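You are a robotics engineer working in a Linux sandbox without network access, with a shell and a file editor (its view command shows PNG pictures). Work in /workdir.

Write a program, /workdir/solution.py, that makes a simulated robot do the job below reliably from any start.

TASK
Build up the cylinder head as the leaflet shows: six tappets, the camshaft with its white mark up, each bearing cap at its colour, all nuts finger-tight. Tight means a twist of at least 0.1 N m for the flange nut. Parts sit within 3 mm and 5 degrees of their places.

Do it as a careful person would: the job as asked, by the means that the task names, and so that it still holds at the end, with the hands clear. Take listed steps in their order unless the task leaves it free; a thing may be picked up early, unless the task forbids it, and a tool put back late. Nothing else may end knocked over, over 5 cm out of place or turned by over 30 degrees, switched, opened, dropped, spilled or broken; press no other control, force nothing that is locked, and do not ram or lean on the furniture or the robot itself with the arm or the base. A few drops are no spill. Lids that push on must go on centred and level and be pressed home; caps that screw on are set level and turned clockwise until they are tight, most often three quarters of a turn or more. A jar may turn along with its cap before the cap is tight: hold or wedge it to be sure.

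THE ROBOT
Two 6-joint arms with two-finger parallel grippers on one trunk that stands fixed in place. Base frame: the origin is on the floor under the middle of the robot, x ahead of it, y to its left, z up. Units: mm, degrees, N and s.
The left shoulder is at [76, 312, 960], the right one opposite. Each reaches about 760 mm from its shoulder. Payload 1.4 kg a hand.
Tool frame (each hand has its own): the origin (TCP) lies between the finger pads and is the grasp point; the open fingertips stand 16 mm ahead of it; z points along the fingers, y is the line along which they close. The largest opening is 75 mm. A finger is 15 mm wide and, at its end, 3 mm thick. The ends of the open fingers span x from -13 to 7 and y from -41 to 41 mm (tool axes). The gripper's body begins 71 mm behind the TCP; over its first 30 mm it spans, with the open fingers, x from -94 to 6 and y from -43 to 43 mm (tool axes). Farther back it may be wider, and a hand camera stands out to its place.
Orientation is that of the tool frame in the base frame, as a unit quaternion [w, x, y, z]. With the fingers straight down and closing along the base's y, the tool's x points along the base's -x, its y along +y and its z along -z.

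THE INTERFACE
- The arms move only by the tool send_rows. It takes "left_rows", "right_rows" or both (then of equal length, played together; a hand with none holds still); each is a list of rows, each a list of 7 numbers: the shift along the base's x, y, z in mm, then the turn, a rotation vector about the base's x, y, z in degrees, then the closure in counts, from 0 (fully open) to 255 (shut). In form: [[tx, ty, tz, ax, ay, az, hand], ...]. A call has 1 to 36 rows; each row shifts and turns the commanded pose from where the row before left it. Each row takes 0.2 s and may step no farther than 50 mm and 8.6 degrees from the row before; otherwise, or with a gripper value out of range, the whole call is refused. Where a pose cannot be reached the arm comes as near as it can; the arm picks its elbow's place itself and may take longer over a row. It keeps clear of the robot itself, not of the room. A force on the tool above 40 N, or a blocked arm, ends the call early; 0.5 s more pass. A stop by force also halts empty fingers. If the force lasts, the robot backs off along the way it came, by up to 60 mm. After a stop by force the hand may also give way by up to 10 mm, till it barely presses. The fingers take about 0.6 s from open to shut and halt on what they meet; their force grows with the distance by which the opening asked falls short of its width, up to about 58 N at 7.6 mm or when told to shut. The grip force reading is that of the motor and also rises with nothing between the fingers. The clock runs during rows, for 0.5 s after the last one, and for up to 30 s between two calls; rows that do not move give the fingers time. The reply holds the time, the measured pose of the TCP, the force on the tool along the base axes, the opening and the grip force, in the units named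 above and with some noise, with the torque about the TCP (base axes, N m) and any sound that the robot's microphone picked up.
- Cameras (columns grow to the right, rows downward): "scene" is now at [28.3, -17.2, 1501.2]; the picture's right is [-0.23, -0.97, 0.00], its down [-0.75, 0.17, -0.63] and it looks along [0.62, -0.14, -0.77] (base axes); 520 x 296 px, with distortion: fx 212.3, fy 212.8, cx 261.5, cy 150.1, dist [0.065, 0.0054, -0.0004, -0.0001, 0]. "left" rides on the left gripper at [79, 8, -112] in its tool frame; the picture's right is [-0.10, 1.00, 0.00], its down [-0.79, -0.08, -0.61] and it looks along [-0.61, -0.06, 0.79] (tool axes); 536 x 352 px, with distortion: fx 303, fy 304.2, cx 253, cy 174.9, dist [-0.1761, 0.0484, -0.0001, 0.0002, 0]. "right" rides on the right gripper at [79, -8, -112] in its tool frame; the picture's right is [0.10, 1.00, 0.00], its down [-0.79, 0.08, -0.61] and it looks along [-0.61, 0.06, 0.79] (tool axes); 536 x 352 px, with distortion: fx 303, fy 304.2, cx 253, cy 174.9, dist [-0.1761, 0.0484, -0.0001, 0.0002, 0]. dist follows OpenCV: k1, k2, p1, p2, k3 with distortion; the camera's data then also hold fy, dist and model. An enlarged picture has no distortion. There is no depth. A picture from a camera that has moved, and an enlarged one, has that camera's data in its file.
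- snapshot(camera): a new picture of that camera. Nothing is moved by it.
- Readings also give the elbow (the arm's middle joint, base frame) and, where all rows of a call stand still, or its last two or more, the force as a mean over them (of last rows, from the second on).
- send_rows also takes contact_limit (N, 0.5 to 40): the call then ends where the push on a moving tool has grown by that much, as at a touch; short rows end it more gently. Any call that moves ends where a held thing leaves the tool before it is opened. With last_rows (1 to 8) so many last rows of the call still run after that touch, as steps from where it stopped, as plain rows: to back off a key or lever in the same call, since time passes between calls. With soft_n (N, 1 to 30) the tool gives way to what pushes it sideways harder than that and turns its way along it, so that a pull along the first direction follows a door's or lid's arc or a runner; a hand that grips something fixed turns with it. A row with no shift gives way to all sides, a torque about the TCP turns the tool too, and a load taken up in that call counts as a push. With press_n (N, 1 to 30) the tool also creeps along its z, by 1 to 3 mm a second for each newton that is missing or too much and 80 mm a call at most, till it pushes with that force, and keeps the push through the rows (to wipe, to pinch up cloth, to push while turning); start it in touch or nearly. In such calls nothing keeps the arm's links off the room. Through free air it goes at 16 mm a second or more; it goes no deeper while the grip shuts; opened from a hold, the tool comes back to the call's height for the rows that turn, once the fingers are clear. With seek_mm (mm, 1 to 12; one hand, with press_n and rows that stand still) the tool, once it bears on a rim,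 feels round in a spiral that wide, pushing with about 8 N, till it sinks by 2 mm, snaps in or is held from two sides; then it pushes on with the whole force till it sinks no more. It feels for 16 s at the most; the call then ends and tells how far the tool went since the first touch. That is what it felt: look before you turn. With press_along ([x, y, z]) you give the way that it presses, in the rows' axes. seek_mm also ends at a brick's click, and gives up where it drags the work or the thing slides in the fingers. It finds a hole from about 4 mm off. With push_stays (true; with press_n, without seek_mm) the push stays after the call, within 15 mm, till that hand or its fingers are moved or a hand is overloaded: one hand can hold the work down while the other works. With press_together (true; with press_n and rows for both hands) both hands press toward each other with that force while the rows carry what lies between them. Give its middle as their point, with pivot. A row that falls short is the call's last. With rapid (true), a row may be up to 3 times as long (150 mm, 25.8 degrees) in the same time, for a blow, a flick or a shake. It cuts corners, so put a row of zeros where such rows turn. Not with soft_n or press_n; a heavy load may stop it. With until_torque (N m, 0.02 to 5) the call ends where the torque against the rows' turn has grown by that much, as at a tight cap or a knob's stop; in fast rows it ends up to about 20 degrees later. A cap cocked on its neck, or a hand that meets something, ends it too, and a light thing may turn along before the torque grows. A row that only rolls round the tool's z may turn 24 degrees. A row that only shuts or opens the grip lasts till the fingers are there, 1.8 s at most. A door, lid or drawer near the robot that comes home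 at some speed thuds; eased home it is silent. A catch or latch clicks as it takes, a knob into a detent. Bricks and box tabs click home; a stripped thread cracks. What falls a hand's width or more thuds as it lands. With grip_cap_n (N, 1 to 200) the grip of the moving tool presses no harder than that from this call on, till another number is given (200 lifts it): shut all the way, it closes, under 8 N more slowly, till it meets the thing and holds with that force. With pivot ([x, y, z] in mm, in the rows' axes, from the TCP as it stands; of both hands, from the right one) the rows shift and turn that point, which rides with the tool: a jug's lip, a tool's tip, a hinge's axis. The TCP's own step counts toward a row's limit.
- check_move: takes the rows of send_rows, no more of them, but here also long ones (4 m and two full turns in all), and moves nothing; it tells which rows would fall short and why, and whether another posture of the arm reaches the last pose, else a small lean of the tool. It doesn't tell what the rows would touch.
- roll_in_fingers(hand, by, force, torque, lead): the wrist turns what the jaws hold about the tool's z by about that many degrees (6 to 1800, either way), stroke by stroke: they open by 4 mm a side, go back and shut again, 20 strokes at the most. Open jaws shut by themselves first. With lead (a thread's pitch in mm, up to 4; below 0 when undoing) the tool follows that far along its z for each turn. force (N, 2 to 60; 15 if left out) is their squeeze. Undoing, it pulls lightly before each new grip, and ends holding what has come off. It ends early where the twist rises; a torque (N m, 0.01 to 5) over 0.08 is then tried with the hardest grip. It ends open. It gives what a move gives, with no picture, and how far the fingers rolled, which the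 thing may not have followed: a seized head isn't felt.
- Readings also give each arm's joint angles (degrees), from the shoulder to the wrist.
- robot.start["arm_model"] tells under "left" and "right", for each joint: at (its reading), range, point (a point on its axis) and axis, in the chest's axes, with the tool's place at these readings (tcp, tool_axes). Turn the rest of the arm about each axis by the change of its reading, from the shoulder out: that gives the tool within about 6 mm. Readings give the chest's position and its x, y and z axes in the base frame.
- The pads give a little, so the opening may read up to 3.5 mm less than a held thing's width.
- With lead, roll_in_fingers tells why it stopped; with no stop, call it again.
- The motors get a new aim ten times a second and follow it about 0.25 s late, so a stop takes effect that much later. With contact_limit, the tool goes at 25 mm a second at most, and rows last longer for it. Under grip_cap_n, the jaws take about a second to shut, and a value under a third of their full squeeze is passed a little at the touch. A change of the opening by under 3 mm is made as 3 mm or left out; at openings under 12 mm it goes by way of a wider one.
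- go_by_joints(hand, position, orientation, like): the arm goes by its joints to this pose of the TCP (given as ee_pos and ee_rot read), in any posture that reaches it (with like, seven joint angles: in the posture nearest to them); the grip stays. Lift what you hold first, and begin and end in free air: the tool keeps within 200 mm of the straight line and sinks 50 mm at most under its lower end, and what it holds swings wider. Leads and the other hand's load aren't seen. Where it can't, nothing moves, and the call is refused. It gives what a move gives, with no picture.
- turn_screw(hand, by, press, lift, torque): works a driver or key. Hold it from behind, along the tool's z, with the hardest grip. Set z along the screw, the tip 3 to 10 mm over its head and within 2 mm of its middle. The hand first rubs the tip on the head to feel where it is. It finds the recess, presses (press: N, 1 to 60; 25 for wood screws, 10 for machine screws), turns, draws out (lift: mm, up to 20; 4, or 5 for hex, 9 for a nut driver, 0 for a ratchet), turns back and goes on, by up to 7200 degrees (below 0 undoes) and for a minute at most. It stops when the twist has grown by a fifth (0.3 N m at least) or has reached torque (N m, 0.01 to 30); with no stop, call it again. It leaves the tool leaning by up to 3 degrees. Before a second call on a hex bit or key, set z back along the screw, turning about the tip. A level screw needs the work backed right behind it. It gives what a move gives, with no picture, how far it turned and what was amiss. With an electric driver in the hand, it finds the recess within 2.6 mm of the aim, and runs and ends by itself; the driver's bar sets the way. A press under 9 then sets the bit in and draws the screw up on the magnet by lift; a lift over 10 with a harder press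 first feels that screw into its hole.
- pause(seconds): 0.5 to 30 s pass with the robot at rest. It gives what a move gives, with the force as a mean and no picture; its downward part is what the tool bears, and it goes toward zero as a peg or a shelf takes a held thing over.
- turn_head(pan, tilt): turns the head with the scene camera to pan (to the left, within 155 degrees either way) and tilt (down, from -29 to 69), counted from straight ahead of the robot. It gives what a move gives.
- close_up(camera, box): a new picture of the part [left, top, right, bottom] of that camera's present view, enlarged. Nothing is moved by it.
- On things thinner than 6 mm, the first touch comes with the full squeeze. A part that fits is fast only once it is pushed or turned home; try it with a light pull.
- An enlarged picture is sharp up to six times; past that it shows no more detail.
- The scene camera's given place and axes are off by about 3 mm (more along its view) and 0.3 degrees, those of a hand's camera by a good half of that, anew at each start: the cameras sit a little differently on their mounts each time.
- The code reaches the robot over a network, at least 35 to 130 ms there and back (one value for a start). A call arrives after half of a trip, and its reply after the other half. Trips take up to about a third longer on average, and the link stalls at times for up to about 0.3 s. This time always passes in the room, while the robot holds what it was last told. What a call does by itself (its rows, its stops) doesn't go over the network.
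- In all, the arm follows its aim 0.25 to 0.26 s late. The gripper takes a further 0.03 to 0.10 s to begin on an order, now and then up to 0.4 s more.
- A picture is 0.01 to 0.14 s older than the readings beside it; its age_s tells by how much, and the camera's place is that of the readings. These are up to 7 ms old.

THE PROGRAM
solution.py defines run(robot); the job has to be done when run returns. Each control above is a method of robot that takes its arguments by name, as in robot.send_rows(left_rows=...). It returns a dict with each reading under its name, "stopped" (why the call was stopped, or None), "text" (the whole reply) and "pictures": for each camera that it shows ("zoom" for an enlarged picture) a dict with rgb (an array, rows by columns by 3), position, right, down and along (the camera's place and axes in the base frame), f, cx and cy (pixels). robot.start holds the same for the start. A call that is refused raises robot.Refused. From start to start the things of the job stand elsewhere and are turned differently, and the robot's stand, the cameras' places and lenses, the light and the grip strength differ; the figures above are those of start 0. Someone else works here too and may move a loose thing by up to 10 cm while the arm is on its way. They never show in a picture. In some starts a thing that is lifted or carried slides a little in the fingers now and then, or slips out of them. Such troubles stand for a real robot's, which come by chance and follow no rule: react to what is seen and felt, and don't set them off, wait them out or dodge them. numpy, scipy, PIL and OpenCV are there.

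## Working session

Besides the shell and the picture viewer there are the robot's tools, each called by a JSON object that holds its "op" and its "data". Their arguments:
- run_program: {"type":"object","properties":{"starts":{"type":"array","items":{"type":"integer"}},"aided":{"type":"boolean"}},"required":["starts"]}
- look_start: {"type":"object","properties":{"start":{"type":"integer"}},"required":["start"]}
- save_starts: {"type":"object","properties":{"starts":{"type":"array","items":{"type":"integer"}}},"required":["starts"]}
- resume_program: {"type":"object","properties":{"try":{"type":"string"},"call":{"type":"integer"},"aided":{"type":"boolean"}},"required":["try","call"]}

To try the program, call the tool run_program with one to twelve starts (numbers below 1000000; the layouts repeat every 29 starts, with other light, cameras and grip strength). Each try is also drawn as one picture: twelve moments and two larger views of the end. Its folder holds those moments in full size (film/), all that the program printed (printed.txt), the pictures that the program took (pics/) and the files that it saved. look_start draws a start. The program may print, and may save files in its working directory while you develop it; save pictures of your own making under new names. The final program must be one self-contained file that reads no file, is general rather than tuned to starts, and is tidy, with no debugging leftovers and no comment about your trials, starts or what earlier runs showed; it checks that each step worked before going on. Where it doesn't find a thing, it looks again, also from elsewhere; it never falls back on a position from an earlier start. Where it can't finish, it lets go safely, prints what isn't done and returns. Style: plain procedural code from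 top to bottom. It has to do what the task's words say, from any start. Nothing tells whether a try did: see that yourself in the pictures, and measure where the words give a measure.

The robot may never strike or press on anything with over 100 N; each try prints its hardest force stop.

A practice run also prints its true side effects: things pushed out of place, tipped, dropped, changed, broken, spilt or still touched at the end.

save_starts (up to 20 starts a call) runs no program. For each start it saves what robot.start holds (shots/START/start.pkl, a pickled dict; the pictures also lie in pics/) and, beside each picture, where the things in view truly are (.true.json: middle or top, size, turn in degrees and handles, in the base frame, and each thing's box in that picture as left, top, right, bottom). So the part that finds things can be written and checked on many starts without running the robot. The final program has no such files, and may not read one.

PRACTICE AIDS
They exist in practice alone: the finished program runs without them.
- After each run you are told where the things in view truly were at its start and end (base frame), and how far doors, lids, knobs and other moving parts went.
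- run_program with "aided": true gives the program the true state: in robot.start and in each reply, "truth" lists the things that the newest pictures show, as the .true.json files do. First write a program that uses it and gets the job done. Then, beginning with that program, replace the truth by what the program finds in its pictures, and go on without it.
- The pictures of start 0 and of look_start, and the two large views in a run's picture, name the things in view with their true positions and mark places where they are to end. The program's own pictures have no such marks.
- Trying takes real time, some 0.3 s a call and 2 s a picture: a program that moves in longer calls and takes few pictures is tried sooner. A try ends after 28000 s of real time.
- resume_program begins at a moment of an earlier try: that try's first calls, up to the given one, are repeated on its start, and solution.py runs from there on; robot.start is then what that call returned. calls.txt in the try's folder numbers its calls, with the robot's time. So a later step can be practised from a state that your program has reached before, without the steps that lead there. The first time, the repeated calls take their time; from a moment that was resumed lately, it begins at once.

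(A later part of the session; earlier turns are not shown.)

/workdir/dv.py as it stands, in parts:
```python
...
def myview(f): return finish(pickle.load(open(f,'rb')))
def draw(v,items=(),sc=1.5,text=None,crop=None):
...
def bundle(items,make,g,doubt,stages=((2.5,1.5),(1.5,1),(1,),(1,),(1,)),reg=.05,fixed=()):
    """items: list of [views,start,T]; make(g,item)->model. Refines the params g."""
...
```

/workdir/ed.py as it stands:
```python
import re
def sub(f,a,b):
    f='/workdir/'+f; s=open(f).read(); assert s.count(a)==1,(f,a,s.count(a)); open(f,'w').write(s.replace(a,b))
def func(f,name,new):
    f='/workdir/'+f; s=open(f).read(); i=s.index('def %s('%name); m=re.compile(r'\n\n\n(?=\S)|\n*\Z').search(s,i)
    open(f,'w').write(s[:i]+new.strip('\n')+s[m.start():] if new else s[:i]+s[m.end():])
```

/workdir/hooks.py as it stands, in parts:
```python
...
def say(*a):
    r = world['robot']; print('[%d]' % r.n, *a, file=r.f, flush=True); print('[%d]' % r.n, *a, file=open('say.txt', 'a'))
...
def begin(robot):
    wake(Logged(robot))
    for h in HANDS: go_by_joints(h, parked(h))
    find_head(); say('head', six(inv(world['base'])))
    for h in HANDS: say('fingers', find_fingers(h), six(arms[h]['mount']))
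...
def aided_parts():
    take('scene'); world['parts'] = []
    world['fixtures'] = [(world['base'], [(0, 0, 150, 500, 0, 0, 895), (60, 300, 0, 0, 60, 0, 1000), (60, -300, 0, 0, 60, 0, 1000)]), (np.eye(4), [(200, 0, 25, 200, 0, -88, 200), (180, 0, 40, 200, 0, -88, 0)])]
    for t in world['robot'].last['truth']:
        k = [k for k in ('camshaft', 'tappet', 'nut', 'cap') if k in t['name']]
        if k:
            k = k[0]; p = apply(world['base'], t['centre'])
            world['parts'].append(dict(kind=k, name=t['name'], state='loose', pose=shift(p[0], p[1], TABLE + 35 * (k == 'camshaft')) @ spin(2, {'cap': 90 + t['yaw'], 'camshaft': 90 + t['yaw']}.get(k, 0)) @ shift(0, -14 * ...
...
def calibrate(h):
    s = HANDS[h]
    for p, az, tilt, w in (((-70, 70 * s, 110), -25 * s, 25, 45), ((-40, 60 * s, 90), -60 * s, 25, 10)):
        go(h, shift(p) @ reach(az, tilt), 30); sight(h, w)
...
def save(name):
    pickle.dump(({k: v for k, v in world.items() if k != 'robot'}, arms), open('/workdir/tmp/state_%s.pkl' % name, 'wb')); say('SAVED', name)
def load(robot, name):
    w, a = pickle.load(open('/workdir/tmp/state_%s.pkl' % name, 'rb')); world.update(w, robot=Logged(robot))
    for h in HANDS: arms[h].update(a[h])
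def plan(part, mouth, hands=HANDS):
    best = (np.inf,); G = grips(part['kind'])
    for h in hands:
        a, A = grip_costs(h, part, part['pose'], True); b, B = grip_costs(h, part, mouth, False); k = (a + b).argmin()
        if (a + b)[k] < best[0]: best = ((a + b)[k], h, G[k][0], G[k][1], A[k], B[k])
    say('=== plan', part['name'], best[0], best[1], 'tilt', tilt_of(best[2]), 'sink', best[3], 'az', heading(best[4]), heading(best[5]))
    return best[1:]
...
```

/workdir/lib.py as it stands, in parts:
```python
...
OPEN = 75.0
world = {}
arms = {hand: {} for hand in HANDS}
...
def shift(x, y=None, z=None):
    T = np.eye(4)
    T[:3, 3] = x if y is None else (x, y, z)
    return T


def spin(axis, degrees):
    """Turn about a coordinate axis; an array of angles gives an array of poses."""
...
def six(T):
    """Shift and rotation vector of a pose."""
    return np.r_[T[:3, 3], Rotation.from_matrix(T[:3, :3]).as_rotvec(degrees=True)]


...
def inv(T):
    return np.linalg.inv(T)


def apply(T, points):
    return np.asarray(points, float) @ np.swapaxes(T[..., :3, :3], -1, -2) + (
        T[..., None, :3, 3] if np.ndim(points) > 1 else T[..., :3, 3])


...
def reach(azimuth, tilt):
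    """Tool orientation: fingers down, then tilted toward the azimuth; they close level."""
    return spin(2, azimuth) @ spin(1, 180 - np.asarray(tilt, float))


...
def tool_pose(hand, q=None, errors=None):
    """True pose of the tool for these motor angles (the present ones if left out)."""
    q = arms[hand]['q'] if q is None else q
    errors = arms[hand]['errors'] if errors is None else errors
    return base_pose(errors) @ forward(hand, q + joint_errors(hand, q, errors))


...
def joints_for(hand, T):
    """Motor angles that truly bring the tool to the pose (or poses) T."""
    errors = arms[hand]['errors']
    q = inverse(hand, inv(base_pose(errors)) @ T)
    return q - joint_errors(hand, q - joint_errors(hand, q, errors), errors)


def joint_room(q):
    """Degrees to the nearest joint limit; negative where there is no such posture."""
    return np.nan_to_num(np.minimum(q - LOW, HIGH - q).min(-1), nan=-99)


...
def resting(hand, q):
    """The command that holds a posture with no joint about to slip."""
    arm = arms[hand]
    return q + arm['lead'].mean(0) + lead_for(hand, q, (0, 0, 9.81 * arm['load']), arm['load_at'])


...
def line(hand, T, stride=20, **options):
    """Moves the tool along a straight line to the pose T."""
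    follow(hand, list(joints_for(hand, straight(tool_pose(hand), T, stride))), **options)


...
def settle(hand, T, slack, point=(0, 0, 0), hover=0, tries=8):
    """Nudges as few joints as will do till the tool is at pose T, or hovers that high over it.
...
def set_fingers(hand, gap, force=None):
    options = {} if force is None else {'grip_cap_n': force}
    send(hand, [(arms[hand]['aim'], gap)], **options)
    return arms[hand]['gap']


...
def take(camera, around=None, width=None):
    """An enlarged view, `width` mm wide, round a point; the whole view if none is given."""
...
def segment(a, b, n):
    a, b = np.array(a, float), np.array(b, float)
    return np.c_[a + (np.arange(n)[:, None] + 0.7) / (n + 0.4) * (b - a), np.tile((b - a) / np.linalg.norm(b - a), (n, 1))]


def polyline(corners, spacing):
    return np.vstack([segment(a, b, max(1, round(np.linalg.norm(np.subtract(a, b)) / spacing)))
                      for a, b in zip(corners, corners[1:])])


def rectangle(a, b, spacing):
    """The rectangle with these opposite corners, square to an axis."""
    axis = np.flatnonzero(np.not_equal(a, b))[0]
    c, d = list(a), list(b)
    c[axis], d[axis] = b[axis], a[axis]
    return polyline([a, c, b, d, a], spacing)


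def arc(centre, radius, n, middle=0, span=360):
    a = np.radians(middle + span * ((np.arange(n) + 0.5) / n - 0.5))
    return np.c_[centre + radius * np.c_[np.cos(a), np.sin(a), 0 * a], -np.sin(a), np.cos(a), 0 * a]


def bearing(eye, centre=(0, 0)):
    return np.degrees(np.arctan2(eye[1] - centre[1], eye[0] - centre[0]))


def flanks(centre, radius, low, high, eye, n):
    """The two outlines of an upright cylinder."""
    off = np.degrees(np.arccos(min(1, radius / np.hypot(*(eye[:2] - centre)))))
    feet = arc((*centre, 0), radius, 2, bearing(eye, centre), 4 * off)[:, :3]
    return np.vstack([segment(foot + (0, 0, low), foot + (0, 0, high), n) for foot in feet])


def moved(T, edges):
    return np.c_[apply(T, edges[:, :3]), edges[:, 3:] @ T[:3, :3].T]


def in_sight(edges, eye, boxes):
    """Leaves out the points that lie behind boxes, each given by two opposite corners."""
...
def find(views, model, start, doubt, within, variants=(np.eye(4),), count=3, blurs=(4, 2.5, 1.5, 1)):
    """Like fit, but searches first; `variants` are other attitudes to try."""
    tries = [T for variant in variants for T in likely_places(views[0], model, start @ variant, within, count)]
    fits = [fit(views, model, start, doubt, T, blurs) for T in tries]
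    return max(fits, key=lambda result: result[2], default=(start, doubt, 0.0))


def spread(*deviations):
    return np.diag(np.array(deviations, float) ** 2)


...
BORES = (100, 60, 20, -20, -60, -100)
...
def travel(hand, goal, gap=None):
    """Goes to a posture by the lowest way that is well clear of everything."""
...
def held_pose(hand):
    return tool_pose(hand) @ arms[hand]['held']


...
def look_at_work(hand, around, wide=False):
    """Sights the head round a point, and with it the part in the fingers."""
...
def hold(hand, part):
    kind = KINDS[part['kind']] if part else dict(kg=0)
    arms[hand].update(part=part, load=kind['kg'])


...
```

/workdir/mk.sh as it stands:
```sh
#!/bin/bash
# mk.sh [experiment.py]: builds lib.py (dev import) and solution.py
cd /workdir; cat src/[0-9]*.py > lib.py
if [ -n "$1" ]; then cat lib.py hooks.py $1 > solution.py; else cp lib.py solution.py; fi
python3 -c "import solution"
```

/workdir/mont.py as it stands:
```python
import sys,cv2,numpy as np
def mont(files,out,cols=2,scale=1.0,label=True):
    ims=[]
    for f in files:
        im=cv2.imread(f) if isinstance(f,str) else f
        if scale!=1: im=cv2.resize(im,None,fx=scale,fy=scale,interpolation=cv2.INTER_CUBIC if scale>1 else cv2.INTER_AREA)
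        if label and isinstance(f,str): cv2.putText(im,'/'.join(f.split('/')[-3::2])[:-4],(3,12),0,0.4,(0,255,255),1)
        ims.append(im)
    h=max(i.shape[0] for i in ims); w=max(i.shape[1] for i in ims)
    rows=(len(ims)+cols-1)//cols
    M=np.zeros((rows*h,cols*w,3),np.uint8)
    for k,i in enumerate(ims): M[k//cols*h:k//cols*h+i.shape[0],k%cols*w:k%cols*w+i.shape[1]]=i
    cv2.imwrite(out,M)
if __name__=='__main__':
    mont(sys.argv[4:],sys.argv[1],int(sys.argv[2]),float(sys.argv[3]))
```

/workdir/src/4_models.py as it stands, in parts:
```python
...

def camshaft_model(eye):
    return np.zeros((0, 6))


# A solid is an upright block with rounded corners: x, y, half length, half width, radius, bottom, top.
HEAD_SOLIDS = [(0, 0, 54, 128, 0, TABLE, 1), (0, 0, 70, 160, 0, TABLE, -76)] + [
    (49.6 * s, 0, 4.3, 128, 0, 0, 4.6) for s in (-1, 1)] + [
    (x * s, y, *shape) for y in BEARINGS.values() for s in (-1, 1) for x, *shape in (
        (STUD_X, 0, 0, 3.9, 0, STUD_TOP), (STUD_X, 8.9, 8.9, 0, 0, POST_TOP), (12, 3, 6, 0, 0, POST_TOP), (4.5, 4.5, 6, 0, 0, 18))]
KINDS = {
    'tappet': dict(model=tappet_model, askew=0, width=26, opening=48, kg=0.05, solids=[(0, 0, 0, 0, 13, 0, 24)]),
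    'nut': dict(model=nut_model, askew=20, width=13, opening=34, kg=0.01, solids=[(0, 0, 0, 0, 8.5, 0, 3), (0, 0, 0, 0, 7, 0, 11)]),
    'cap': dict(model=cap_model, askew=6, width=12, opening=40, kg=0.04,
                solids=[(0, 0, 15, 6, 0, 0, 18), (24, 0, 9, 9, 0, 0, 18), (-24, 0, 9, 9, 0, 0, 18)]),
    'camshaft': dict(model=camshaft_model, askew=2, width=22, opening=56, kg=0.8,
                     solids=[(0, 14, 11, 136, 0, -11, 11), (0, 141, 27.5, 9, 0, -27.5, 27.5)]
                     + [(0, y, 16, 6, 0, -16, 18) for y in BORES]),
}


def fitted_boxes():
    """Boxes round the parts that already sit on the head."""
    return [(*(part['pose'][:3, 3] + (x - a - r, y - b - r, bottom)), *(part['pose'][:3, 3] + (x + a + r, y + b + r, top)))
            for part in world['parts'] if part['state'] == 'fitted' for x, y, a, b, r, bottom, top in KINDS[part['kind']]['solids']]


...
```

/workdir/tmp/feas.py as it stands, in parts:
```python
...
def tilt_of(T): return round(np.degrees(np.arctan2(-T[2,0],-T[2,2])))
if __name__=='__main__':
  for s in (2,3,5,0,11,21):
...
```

```bash
cd /workdir
cat > exp_l.py <<'E'
def run(robot):
    begin(robot); aided_parts(); h = 'right'; arm = arms[h]; calibrate(h)
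    part = [p for p in world['parts'] if p['kind'] == 'camshaft'][0]; P = part['pose']
    for y, z, az, tilt in ((130, 45, 0, 15), (130, 45, 50, 25), (0, 40, 0, 15), (-90, 40, 0, 15), (150, 40, -70, 15), (90, 35, 90, 20)):
        q = joints_for(h, P @ shift(0, y, z) @ reach(az, tilt))
        if joint_room(q) < 3: say('skip', y, az); continue
        travel(h, q, OPEN); take(h); take(h, apply(P, (0, y, 0)), 110)
    take('scene', apply(P, (0, 14, 0)), 330); take('scene', apply(P, (0, 138, 0)), 100)
    h, grip, sink, part['pose'], goal = plan(part, shift(0, 0, 26), ['right']); say(six(grip), grip[:3, 2])
    travel(h, joints_for(h, shift(0, 0, 30) @ P @ grip), 50); take(h); take(h, apply(P, (0, 30, 0)), 130)
    world['grip'] = grip; save('camhover')
E
./mk.sh exp_l.py
```

```text
(no output)
```

{"op": "run_program", "data": {"starts": [3], "aided": true}}

```text
start 3: the program ran to its end; ended at 41 s after 43 calls; force stops 0; side effects: none; picture: runs/023_start3/film.png
truly, at the start (base frame, mm): bucket tappet middle [519.0, 222.0, 752.0], turned -104.0 degrees; bucket tappet middle [607.0, 339.0, 752.0], turned 162.0 degrees; bucket tappet middle [399.0, 281.0, 752.0], turned -70.0 degrees; bucket tappet middle [656.0, 236.0, 752.0], turned 109.0 degrees; bucket tappet middle [780.0, 241.0, 752.0], turned -112.0 degrees; bucket tappet middle [431.0, 417.0, 752.0], turned 167.0 degrees; camshaft middle [408.0, -194.0, 775.0], turned -91.0 degrees; red-marked bearing cap middle [630.0, -237.0, 749.0], turned -131.0 degrees; yellow-marked bearing cap middle [540.0, -452.0, 749.0], turned 23.0 degrees; blue-marked bearing cap middle [544.0, -240.0, 749.0], turned -73.0 degrees; flange nut middle [478.0, 290.0, 745.0], turned -118.0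 degrees; flange nut middle [358.0, 277.0, 745.0], turned -105.0 degrees; flange nut middle [311.0, 242.0, 745.0], turned -42.0 degrees; flange nut middle [413.0, 202.0, 745.0], turned 96.0 degrees; flange nut middle [550.0, 266.0, 745.0], turned 60.0 degrees; flange nut middle [290.0, 327.0, 745.0], turned -155.0 degrees
truly, at the end (base frame, mm): bucket tappet middle [519.0, 222.0, 752.0], turned -104.0 degrees; bucket tappet middle [607.0, 339.0, 752.0], turned 162.0 degrees; bucket tappet middle [399.0, 281.0, 752.0], turned -70.0 degrees; bucket tappet middle [656.0, 236.0, 752.0], turned 109.0 degrees; bucket tappet middle [780.0, 241.0, 752.0], turned -112.0 degrees; bucket tappet middle [431.0, 417.0, 752.0], turned 167.0 degrees; camshaft middle [408.0, -194.0, 775.0], turned -91.0 degrees; red-marked bearing cap middle [630.0, -237.0, 749.0], turned -131.0 degrees; blue-marked bearing cap middle [544.0, -240.0, 749.0], turned -73.0 degrees; flange nut middle [478.0, 290.0, 745.0], turned -118.0 degrees; flange nut middle [358.0, 277.0, 745.0], turned -105.0 degrees; flange nut middle [311.0, 242.0, 745.0], turned -42.0 degrees; flange nut middle [413.0, 202.0, 745.0], turned 96.0 degrees; flange nut middle [550.0, 266.0, 745.0], turned 60.0 degrees; flange nut middle [290.0, 327.0, 745.0], turned -155.0 degrees; camshaft cradle middle [408.0, -208.0, 757.0], turned -91.0 degrees
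```

```bash
cd /workdir; cut -c1-280 runs/023*/say.txt | sed 's/  */ /g' | head -70; cat > tmp/a.py <<'E'
from dv import *
fs=sorted(glob.glob('runs/023*/my/*.pkl')); ims=[]
for f in fs:
    v=myview(f)
    if v['n']>14 and v['f']>300: ims.append(draw(v,(),1,v['n']))
mont(ims,'tmp/a.png',3)
E
./py tmp/a.py
```

```text
[6] head [524.68 -4.4 829.84 -0.02 0.05 -0.15]
[7] fingers True [ 79.89 9.45 -112.68 -28.36 -31.37 91.74]
[8] fingers True [ 82.05 -5.38 -114.76 -30.51 -27.71 81.09]
[11] sight 0.62 [ 4.19 -9.3 6. -2.51 0.81 0.59]
[13] sight 0.6 [ 0.8 -1.12 1.2 -0.35 0.15 -0.47]
[39] === plan camshaft 5.3559081144926 right tilt 20 sink 0 az -1.0 0.0
[39] [ -3.12 37.07 8.56 -110.78 104.09 0. ] [ 0.32 0.34 -0.88]
[43] SAVED camhover
```

View /workdir/tmp/a.png

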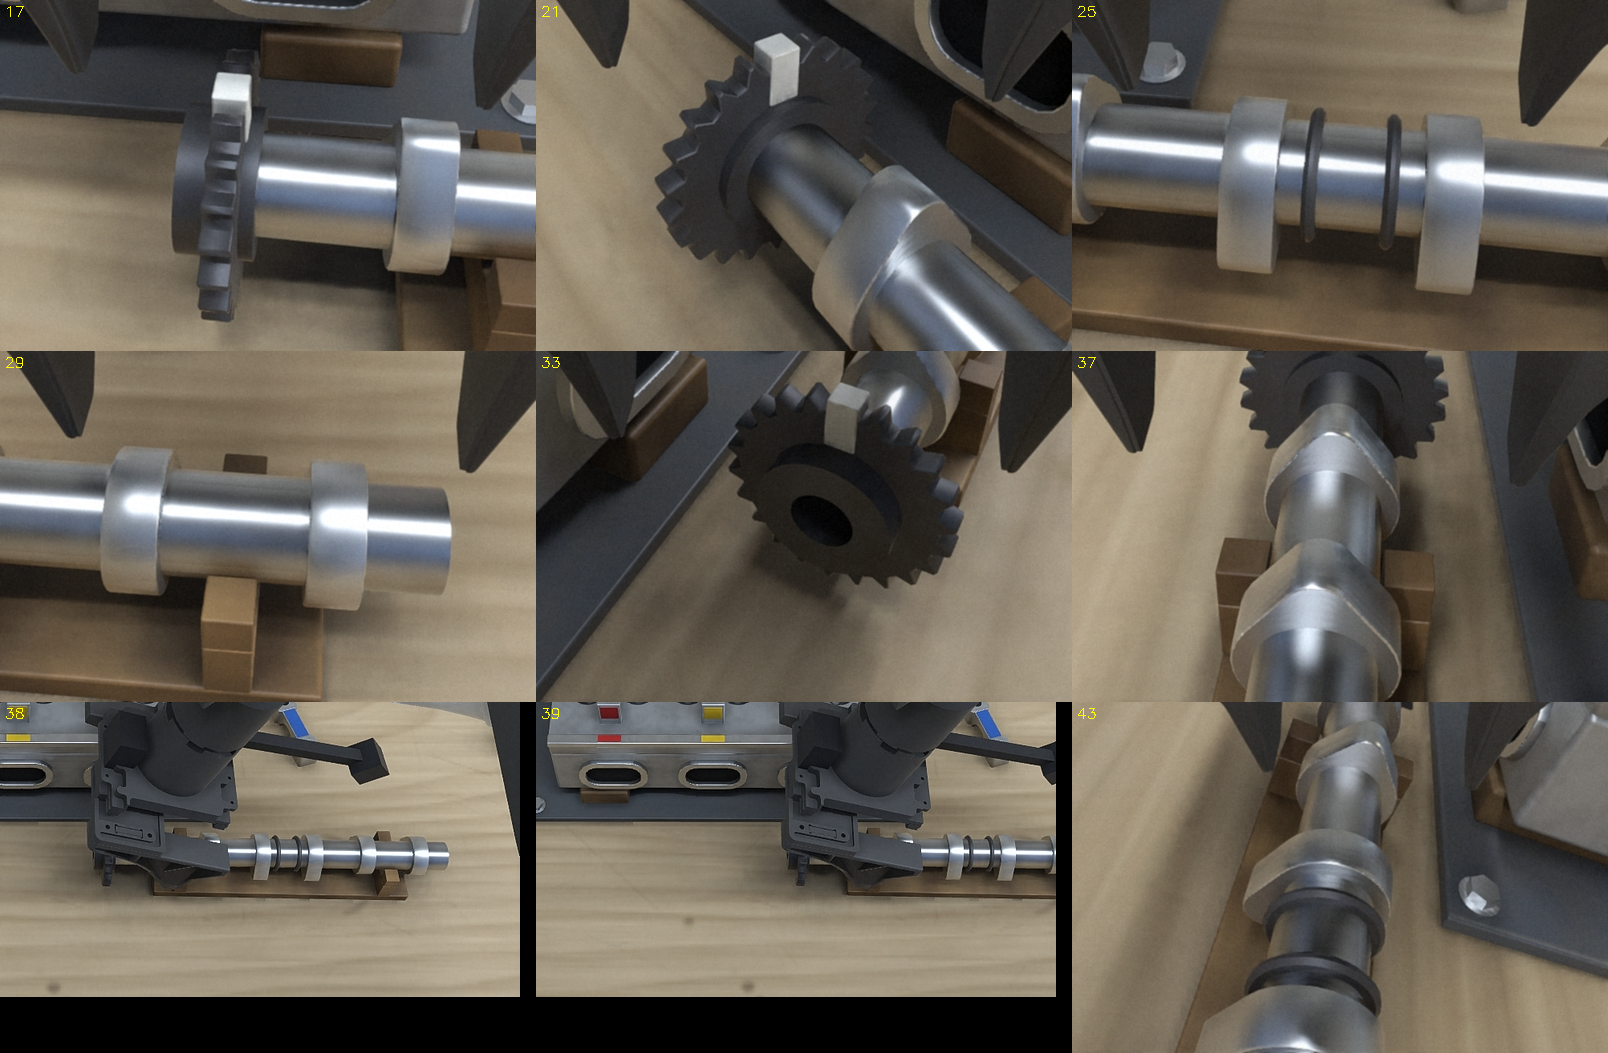

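```bash
cd /workdir; cat > tmp/cam.py <<'E'
from dv import *
def make(g,it=None):
    def model(eye):
        U=spin(0,-90); eye=apply(inv(U),eye); near=bearing(eye); e=[]
        discs=[(g['rb'],y-g['hw'],y+g['hw']) for y in BORES]+[(g['rc'],g['c0'],g['c1']),(g['rc'],-g['c1'],-g['c0']),(g['rh'],g['h0'],g['h1']),(11,g['end'],g['h0']),(24,g['s0'],g['s1'])]
        def faces(rim,a,b):
            out=np.cross(rim[:,3:],(0,0,1)); front=(out*(eye-rim[:,:3])).sum(1)>0
            return [rim[front|(s*(eye[2]-z)>0)]+(0,0,z,0,0,0) for z,s in ((a,-1),(b,1))]
        half=np.degrees(np.arccos((g['rb']-g['rn'])/g['d']))
        ends=lambda c,r:arc(c,r,2,0,4*half)[:,:3]
        (a,b),(c,d)=ends((0,0,0),g['rb']),ends((g['d'],0,0),g['rn'])
        lobe=np.vstack([arc((0,0,0),g['rb'],14,180,360-2*half),arc((g['d'],0,0),g['rn'],4,0,2*half),segment(a,c,4),segment(d,b,4)])
        for y,ph in zip(BORES,np.repeat((-90,-90-120,30),2)): e+=faces(moved(spin(2,ph+g['ph']),lobe),y-g['hw'],y+g['hw'])
        for r,a,b in discs[6:9]: e+=faces(arc((0,0,0),r,20),a,b)
        e+=faces(arc((0,0,0),11,12),g['end'],g['h0'])[:1]+[flanks((0,0),11,g['end'],g['h0'],eye,60)]
        rim=np.vstack([moved(spin(2,15*k-90+g['t0']),polyline([(g['ri'],-g['tw'],0),(g['rt'],0,0),(g['ri'],g['tw'],0)],9)) for k in range(2,23)])
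        e+=faces(rim,g['s0'],g['s1'])
        w=g['wx']; box=(-w,-g['wt'],g['w0'],w,-14,g['w1'])
        m=[rectangle((-w,-g['wt'],g['w0']),(w,-g['wt'],g['w1']),1.7)]+[segment((x,-g['wt'],z),(x,-17,z),5) for x in (-w,w) for z in (g['w0'],g['w1'])]
        e=in_sight(np.vstack(e+m),eye,[box]); p=e[:,:3]; ray=eye-p; hidden=np.zeros(len(e),bool)
        closest=-(p[:,:2]*ray[:,:2]).sum(1)/(ray[:,:2]**2).sum(1)
        for r,a,b in discs:
            t=np.sort(np.c_[a+.3-p[:,2],b-.3-p[:,2]]/np.where(np.abs(ray[:,2:])<1e-6,1e-6,ray[:,2:]),1); t[:,0]=np.maximum(t[:,0],0)
            hidden|=(t[:,1]>t[:,0])&(np.linalg.norm(p[:,:2]+np.clip(closest,*t.T)[:,None]*ray[:,:2],axis=1)<r-.3)
        return moved(U,e[~hidden])
    return model
g=dict(rb=14,hw=6,rn=6,d=15,ph=0,rc=13.5,c0=7,c1=9.5,rh=15,h0=133,h1=149,end=-121.5,s0=138,s1=144,rt=27.5,ri=24,tw=2.8,t0=0,wx=3,wt=29,w0=137.5,w1=144.5)
if __name__=='__main__':
    import os
    if os.path.exists('tmp/camg.pkl'): g=pickle.load(open('tmp/camg.pkl','rb'))
    P=shift(408-524.7+1,-208+4.4,-53)@spin(2,-1); items=[]
    for n in (17,21,25,29,33,37,43):
        vs=[myview('runs/023_start3/my/%04d.pkl'%k) for k in (n-1,n)]
        T,_,s=find(vs,make(g),P,spread(4,4,3,1,1,1),8); print(n,six(inv(P)@T),round(s,2)); items.append([vs,T,T])
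    if len(sys.argv)>1:
        g=bundle(items,make,g,spread(3,3,3,1,1,1),stages=((4,3),(3,2),(2,),(2,),(1.5,),(1,),(1,)),reg=2); pickle.dump(g,open('tmp/camg.pkl','wb'))
    mont([draw(it[0][1],[(make(g),it[2])],1) for it in items]+[draw(items[k][0][0],[(make(g),items[k][2])],1) for k in (5,6)],'tmp/a.png',3)
E
./py tmp/cam.py 1 | fold -w 250
```

```text
17 [-2.39 -3.87 -2.85 -1.1   0.53 -0.49] 0.4
21 [-2.99 -2.55  1.9  -1.73 -0.42 -0.37] 0.31
25 [-3.87 -3.71  1.06 -0.4  -0.91 -0.14] 0.45
29 [-6.04 -4.79  2.4  -0.41  0.56  0.16] 0.48
33 [-3.97  1.96 -1.74  1.61  0.11  0.64] 0.4
37 [-1.75 -3.98  2.3   0.08  0.73  0.16] 0.38
43 [-3.58 -2.7   4.01  0.41 -0.07  0.21] 0.42
{'rb': 14.75, 'hw': 5.55, 'rn': 6.02, 'd': 14.64, 'ph': 0.29, 'rc': 13.04, 'c0': 6.59, 'c1': 9.4, 'rh': 15.87, 'h0': 133.01, 'h1': 148.05, 'end': -121.99, 's0': 136.33, 's1': 142.15, 'rt': 27.8, 'ri': 24.3, 'tw': 3.16, 't0': -1.66, 'wx': 3.53, 'wt': 
28.65, 'w0
```

View /workdir/tmp/a.png

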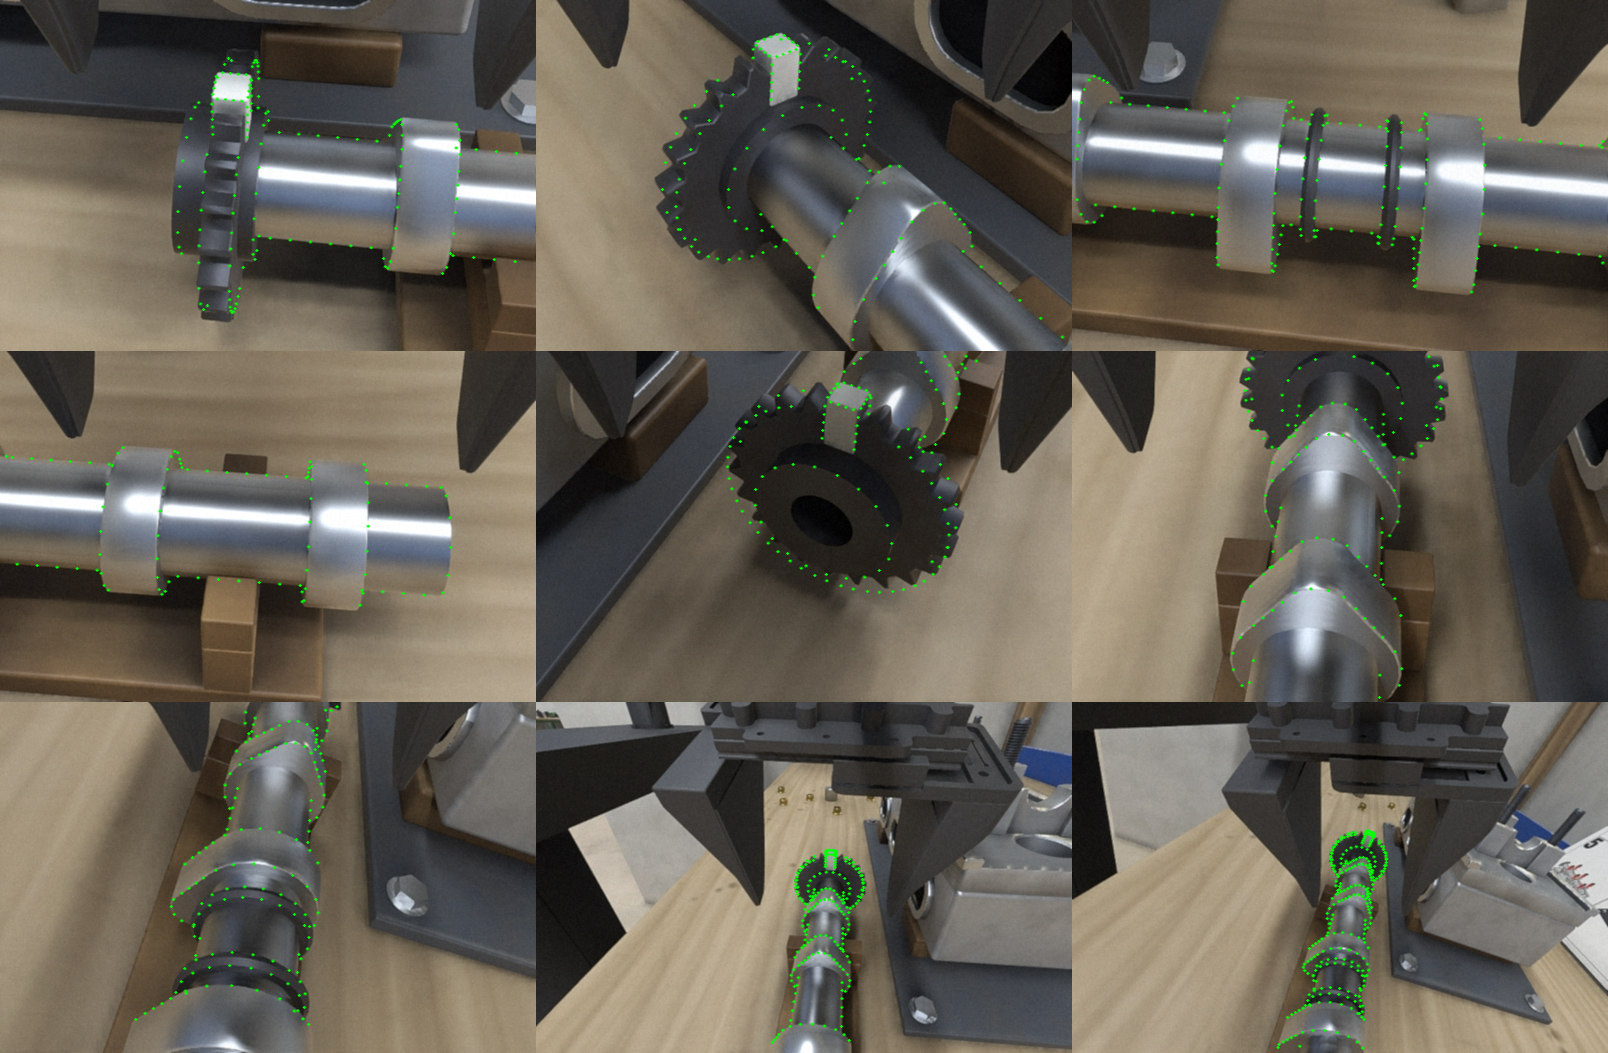

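```bash
cd /workdir; sed -i "s/spin(2,15\*k-90+g\['t0'\])/spin(2,g['dt']*k-90+g['t0'])/; s/for k in range(2,23)/for k in range(-10,11) if abs(k)>0/" tmp/cam.py; cat > tmp/a.py <<'E'
from tmp.cam import *
g=pickle.load(open('tmp/camg.pkl','rb')); g.update(dt=15,t0=0,ri=24,rt=27.5,rh=14.5,h1=149)
P=shift(408-524.7+1,-208+4.4,-53)@spin(2,-1)@shift(-3.5,-3,2)
vs={n:[myview('runs/023_start3/my/%04d.pkl'%k) for k in (n-1,n)] for n in (17,21,25,29,33,37,43)}
res=[]
for nt in (20,22,23,24,25,26):
  for half in (0,.5):
    g.update(dt=360/nt,t0=half*360/nt); r=[find(vs[n][::-1],make(g),P,spread(3,3,3,1,1,1),5) for n in (21,33)]; res.append((sum(x[2] for x in r),nt,half,r)); print(nt,half,[round(x[2],2) for x in r],six(inv(P)@r[1][0]))
_,nt,half,r=max(res,key=lambda x:x[0]); g.update(dt=360/nt,t0=half*360/nt)
items=[]
for n in vs:
    T=find(vs[n][::-1],make(g),P,spread(3,3,3,1,1,1),5)[0]; items.append([vs[n],T,T])
g=bundle(items,make,g,spread(3,3,3,1,1,1),stages=((3,2),(3,),(2,),(2,),(2,),(1.5,),(1,),(1,)),reg=2,fixed=('dt','t0','ph')); pickle.dump(g,open('tmp/camg.pkl','wb'))
print({k:round(float(x),2) for k,x in list(g.items())[-8:]})
mont([draw(items[k][0][1],[(make(g),items[k][2])],1.4) for k in (0,1,4,5)],'tmp/a.png',2)
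E
./py tmp/a.py
```

```text
20 0 [np.float64(0.42), np.float64(0.45)] [-0.28  2.99 -4.78  0.93  0.05  0.26]
20 0.5 [np.float64(0.42), np.float64(0.44)] [-0.02  0.63 -5.62  0.49  0.44  0.13]
22 0 [np.float64(0.48), np.float64(0.49)] [-0.04  0.54 -5.7   0.53  0.22  0.07]
22 0.5 [np.float64(0.39), np.float64(0.41)] [-0.09  3.91 -4.5   1.13  0.64  0.57]
23 0 [np.float64(0.43), np.float64(0.47)] [-0.57  3.97 -4.36  1.11 -0.31  0.22]
23 0.5 [np.float64(0.4), np.float64(0.42)] [ 0.22 -0.26 -6.06  0.36  0.94  0.2 ]
24 0 [np.float64(0.41), np.float64(0.43)] [-0.08  4.72 -4.15  1.23  0.71  0.68]
24 0.5 [np.float64(0.43), np.float64(0.43)] [ 0.06  1.74 -5.21  0.69  0.76  0.36]
25 0 [np.float64(0.41), np.float64(0.44)] [-0.    1.17 -5.37  0.55  0.43  0.2 ]
25 0.5 [np.float64(0.42), np.float64(0.43)] [-0.29  3.66 -4.58  1.1   0.03  0.33]
26 0 [np.float64(0.41), np.float64(0.43)] [-0.29  3.49 -4.53  0.99  0.24  0.36]
26 0.5 [np.float64(0.42), np.float64(0.44)] [-0.19  1.87 -5.21  0.77  0.02  0.16]
{'rb': 14.75, 'hw': 5.55, 'rn': 6.04, 'd': 14.61, 'ph': 0.29, 'rc': 13.03, 'c0': 6.58, 'c1': 9.4, 'rh': 15.96, 'h0': 133.06, 'h1': 149.13, 'end': -121.99, 's0': 136.23, 's1': 142.0, 'rt': 27.43, 'ri': 23.93, 'tw': 3.07, 't0': 0.0, 'wx': 3.55, 'wt': 28.32, 'w0'
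{'ri': 23.93, 'tw': 3.07, 't0': 0.0, 'wx': 3.55, 'wt': 28.32, 'w0': 135.63, 'w1': 142.52, 'dt': 16.36}
```

View /workdir/tmp/a.png

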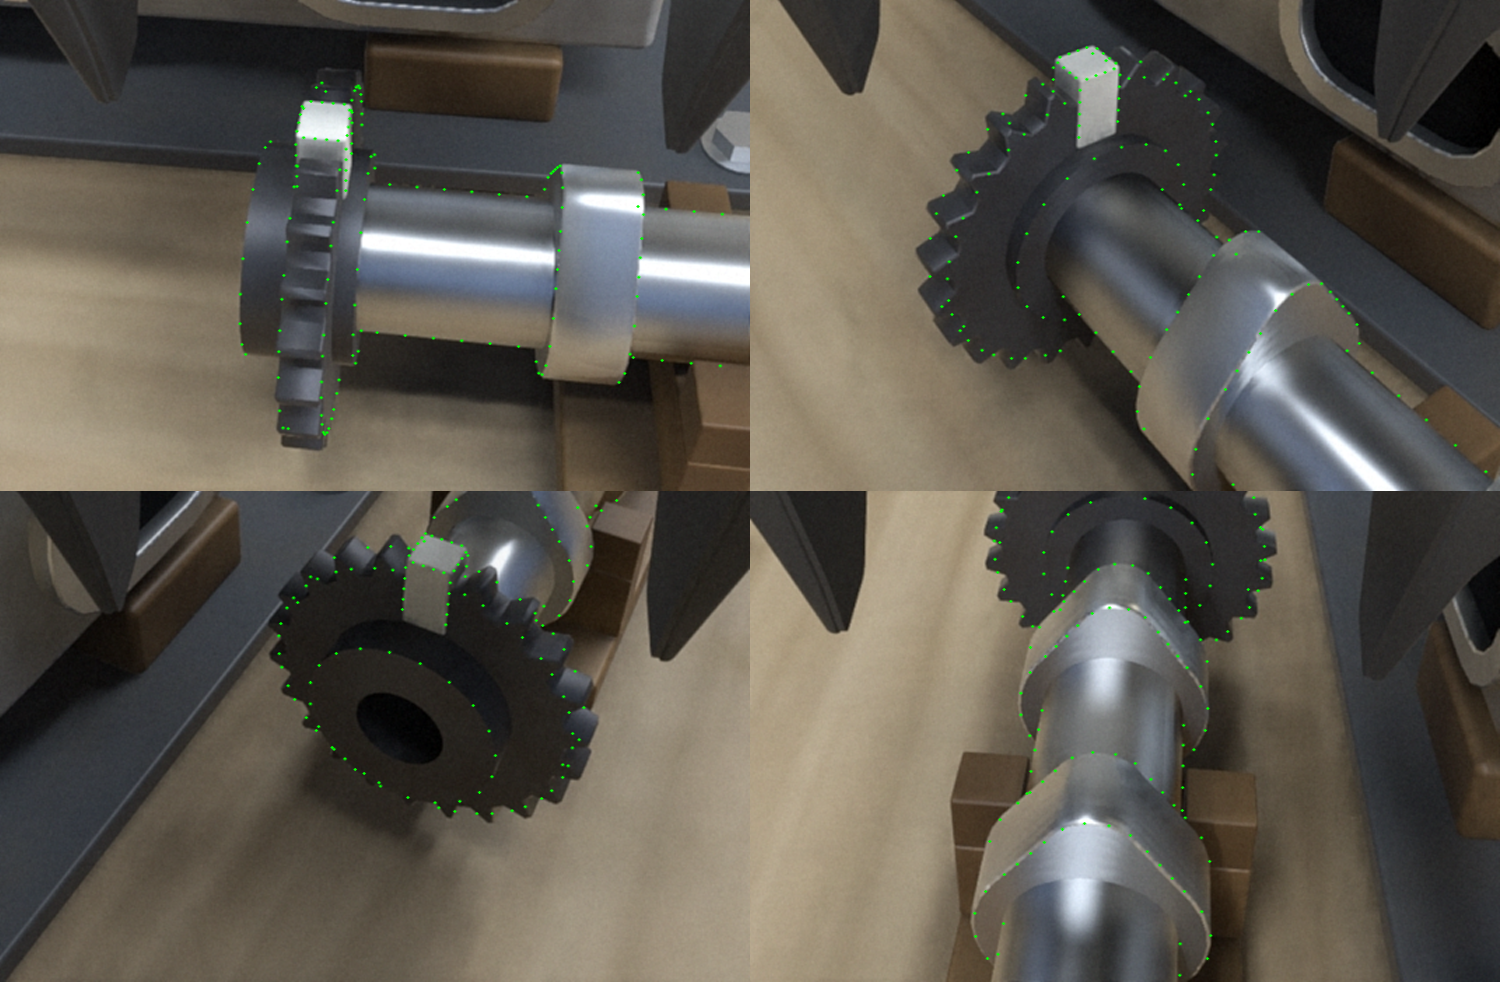

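```bash
cd /workdir; python3 - <<'E'
from ed import *
func('src/4_models.py','camshaft_model','''
def camshaft_model(eye):
    """The camshaft along y, white mark up. It is drawn standing on end and then laid down."""
    lying = spin(0, -90)
    eye = apply(inv(lying), eye)
    lobe = np.vstack([arc((0, 0, 0), 14.75, 14, 180, 253), arc((14.6, 0, 0), 6.04, 4, 0, 107),
                      segment((8.8, -11.85, 0), (18.2, -4.85, 0), 4), segment((18.2, 4.85, 0), (8.8, 11.85, 0), 4)])
    tooth = polyline([(23.9, -3.07, 0), (27.4, 0, 0), (23.9, 3.07, 0)], 9)
    teeth = np.vstack([moved(spin(2, 360 / 22 * k - 90), tooth) for k in range(1, 22)])
    discs = [(moved(spin(2, nose), lobe), 14.75, y - 5.55, y + 5.55) for y, nose in zip(BORES, np.repeat((-90, 150, 30), 2))]
    discs += [(arc((0, 0, 0), r, 20), r, a, b) for r, a, b in ((13, 6.6, 9.4), (13, -9.4, -6.6), (16, 133, 149), (11, -122, 140))]
    discs.append((teeth, 24, 136.2, 142))
    edges = [flanks((0, 0), 11, -122, 133, eye, 60), rectangle((-3.55, -28.3, 135.6), (3.55, -28.3, 142.5), 1.7)]
    edges += [segment((x, -28.3, z), (x, -17, z), 5) for x in (-3.55, 3.55) for z in (135.6, 142.5)]
    for rim, _, low, high in discs:
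        front = (np.cross(rim[:, 3:], (0, 0, 1)) * (eye - rim[:, :3])).sum(1) > 0
        edges += [moved(shift(0, 0, z), rim[front | (s * (eye[2] - z) > 0)]) for z, s in ((low, -1), (high, 1))]
    edges = in_sight(np.vstack(edges), eye, [(-3.55, -28.3, 135.6, 3.55, -14, 142.5)])
    for _, radius, low, high in discs:
        at, ray = edges[:, :3], eye - edges[:, :3] + 1e-6
        enter, leave = np.sort(((low + 0.3, high - 0.3) - at[:, 2:]) / ray[:, 2:], 1).clip(0).T
        nearest = np.clip(-(at * ray)[:, :2].sum(1) / (ray[:, :2] ** 2).sum(1), enter, leave)
        edges = edges[(leave == 0) | (np.linalg.norm((at + nearest[:, None] * ray)[:, :2], axis=1) > radius - 0.3)]
    return moved(lying, edges)
''')
sub('src/4_models.py',"""                     solids=[(0, 14, 11, 136, 0, -11, 11), (0, 141, 27.5, 9, 0, -27.5, 27.5)]
                     + [(0, y, 16, 6, 0, -16, 18) for y in BORES]),""","""                     solids=[(0, 6, 9, 128, 0, -11, 11), (0, 139, 27.5, 3.5, 0, -27.5, 28.5), (0, 141, 16, 8, 0, -16, 16)]
                     + [(0, y, 12, 1.5, 0, -13, 13) for y in (-8, 8)]
                     + [(x, y, 15, 5.6, 0, -16, top) for y, x, top in zip(BORES, (0, 0, -2, -2, 2, 2), (21, 21, 15, 15, 15, 15))]),""")
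E
cat > exp_l.py <<'E'
def run(robot):
    load(robot, 'camhover'); h = 'right'; arm = arms[h]; grip = world['grip']
    part = [p for p in world['parts'] if p['kind'] == 'camshaft'][0]
    def look(within):
        vs = [take(h), take(h, apply(part['pose'], (0, 30, 0)), 130)]
        T, _, s = find(vs[::-1], camshaft_model, part['pose'], spread(within, within, 2, .5, 2, 2), within); part['pose'] = T; say('cam', round(s, 2), six(T))
    look(8); line(h, part['pose'] @ grip, 8); look(3)
    settle(h, part['pose'] @ grip, (1.8, 1.2, 1.5, 2, 2, 2), (0, 0, 9), tries=4)
    set_fingers(h, 0, 200); save('camgrip')
    arm.update(held=inv(tool_pose(h)) @ part['pose']); arm['load_at'] = apply(arm['held'], (0, 25, 0)); part['state'] = 'held'; hold(h, part)
    def weigh():
        r = world['robot'].pause(seconds=0.5); say('lag', arm['aim'] - arm['q'], 'ff', resting(h, arm['q']) - arm['q'], r[h + '_wrist_force'], r[h + '_torque'], arm['gap'], r[h + '_grip_force'])
    def look2():
        vs = [take(h), take(h, apply(held_pose(h), (0, 30, 0)), 130)]
        T, _, s = find(vs[::-1], camshaft_model, held_pose(h), spread(2, 2, 2, 2, 2, 2), 3); arm['held'] = inv(vs[0]['tool']) @ T; say('held', round(s, 2), six(arm['held']), six(T))
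    line(h, shift(0, 0, 40) @ tool_pose(h), 6, free=False); weigh(); look2()
    line(h, shift(0, 0, -10) @ tool_pose(h), 3, free=False); weigh(); save('camup')
    goal = shift(0, 0, 26)
    travel(h, joints_for(h, shift(0, 0, 60) @ goal @ inv(arm['held']))); weigh(); look2(); look_at_work(h, (0, 20, 26), True); save('camover')
E
./mk.sh exp_l.py
```

```text
(no output)
```

{"op": "resume_program", "data": {"try": "023_start3", "call": 43}}

```text
start 3: the program ran to its end; ended at 60 s after 20 calls; force stops 0; side effects: camshaft is still touched; picture: runs/024_start3/film.png
truly, at the start (base frame, mm): bucket tappet middle [519.0, 222.0, 752.0], turned -104.0 degrees; bucket tappet middle [607.0, 339.0, 752.0], turned 162.0 degrees; bucket tappet middle [399.0, 281.0, 752.0], turned -70.0 degrees; bucket tappet middle [656.0, 236.0, 752.0], turned 109.0 degrees; bucket tappet middle [780.0, 241.0, 752.0], turned -112.0 degrees; bucket tappet middle [431.0, 417.0, 752.0], turned 167.0 degrees; camshaft middle [408.0, -194.0, 775.0], turned -91.0 degrees; red-marked bearing cap middle [630.0, -237.0, 749.0], turned -131.0 degrees; yellow-marked bearing cap middle [540.0, -452.0, 749.0], turned 23.0 degrees; blue-marked bearing cap middle [544.0, -240.0, 749.0], turned -73.0 degrees; flange nut middle [478.0, 290.0, 745.0], turned -118.0 degrees; flange nut middle [358.0, 277.0, 745.0], turned -105.0 degrees; flange nut middle [311.0, 242.0, 745.0], turned -42.0 degrees; flange nut middle [413.0, 202.0, 745.0], turned 96.0 degrees; flange nut middle [550.0, 266.0, 745.0], turned 60.0 degrees; flange nut middle [290.0, 327.0, 745.0], turned -155.0 degrees
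truly, at the end (base frame, mm): bucket tappet middle [519.0, 222.0, 752.0], turned -104.0 degrees; bucket tappet middle [607.0, 339.0, 752.0], turned 162.0 degrees; bucket tappet middle [399.0, 281.0, 752.0], turned -70.0 degrees; bucket tappet middle [656.0, 236.0, 752.0], turned 109.0 degrees; bucket tappet middle [780.0, 241.0, 752.0], turned -112.0 degrees; bucket tappet middle [431.0, 417.0, 752.0], turned 167.0 degrees; camshaft middle [529.0, 20.0, 938.0], turned -89.0 degrees; red-marked bearing cap middle [630.0, -237.0, 749.0], turned -131.0 degrees; blue-marked bearing cap middle [544.0, -240.0, 749.0], turned -73.0 degrees; flange nut middle [478.0, 290.0, 745.0], turned -118.0 degrees; flange nut middle [358.0, 277.0, 745.0], turned -105.0 degrees; flange nut middle [311.0, 242.0, 745.0], turned -42.0 degrees; flange nut middle [413.0, 202.0, 745.0], turned 96.0 degrees; flange nut middle [550.0, 266.0, 745.0], turned 60.0 degrees; flange nut middle [290.0, 327.0, 745.0], turned -155.0 degrees; leaflet middle [807.0, -90.0, 873.0], turned -84.0 degrees
```

```bash
cd /workdir; cut -c1-280 runs/024*/say.txt | sed 's/  */ /g' | head -70; grep -v "\[\]$" runs/024*/log.txt | grep send_rows | cut -c1-300; cat > tmp/all.py <<'E'
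from dv import *
run=glob.glob('runs/%s*'%sys.argv[1])[0]; cols=int(sys.argv[2]); a,b=(int(x) for x in sys.argv[3:5])
vs=[myview(f) for f in sorted(glob.glob(run+'/my/*.pkl')) if a<=int(f[-8:-4])<=b]
mont([draw(v,(),min(1.3,3/cols),'%d %s'%(v['n'],v['tag'])) for v in vs[:24]],'tmp/a.png',cols)
E
./py tmp/all.py 024 4 0 99
```

```text
[2] cam 0.57 [-119.52 -206.55 -48.83 -0.01 -0.22 -1.01]
[5] cam 0.53 [-119.64 -207.41 -48.86 -0.04 -0.21 -1.07]
[6] nudge [ 0. 0. 0. -0.24 0.76 0. ] [-122.23 -170.01 -40.1 ]
[6] settle 0.34 [-122.23 -170.01 -40.1 ]
[7] set_fingers 21.9
[7] SAVED camgrip
[9] lag [-0.3 -3.16 -2.32 -2.79 0.41 -1.17] ff [-0.19 -2.06 -1.59 -4.59 0.6 -1.25] [-0.1, 0.5, -10.7] [0.12, -0.06, -0.03] 21.9 53.2
[11] held 0.53 [ 37.87 0.01 -3.93 110.62 -104.1 1.26] [-123.6 -208.64 -11.75 -0.29 0.84 -0.91]
[13] lag [-0.1 -0.78 -0.43 -5.2 0.63 -1.19] ff [-0.19 -2.1 -1.58 -4.82 0.6 -1.3 ] [-1.5, 0.5, -4.8] [0.06, 0.05, -0.03] 21.9 52.9
[13] SAVED camup
[16] lag [ 0.19 -2.43 -1.51 -5.12 2.11 0.05] ff [-0.14 -3.07 -2.1 -5.03 1.17 -1.23] [3.0, 1.8, -5.0] [0.13, 0.0, 0.07] 21.9 52.6
[18] held 0.52 [ 37.81 -0.02 -3.76 110.88 -104.54 0.85] [ 4.42 2.36 103.27 1.82 -2.36 1.19]
[20] look_at_load 0.47 [ 37.73 0.07 -3.64 111.02 -104.8 0.45]
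[20] look_at_work 0.58 [ 4.39 6.11 108.07 2.73 -3.33 1.59] [37.73 0.07 -3.64]
[20] SAVED camover
```

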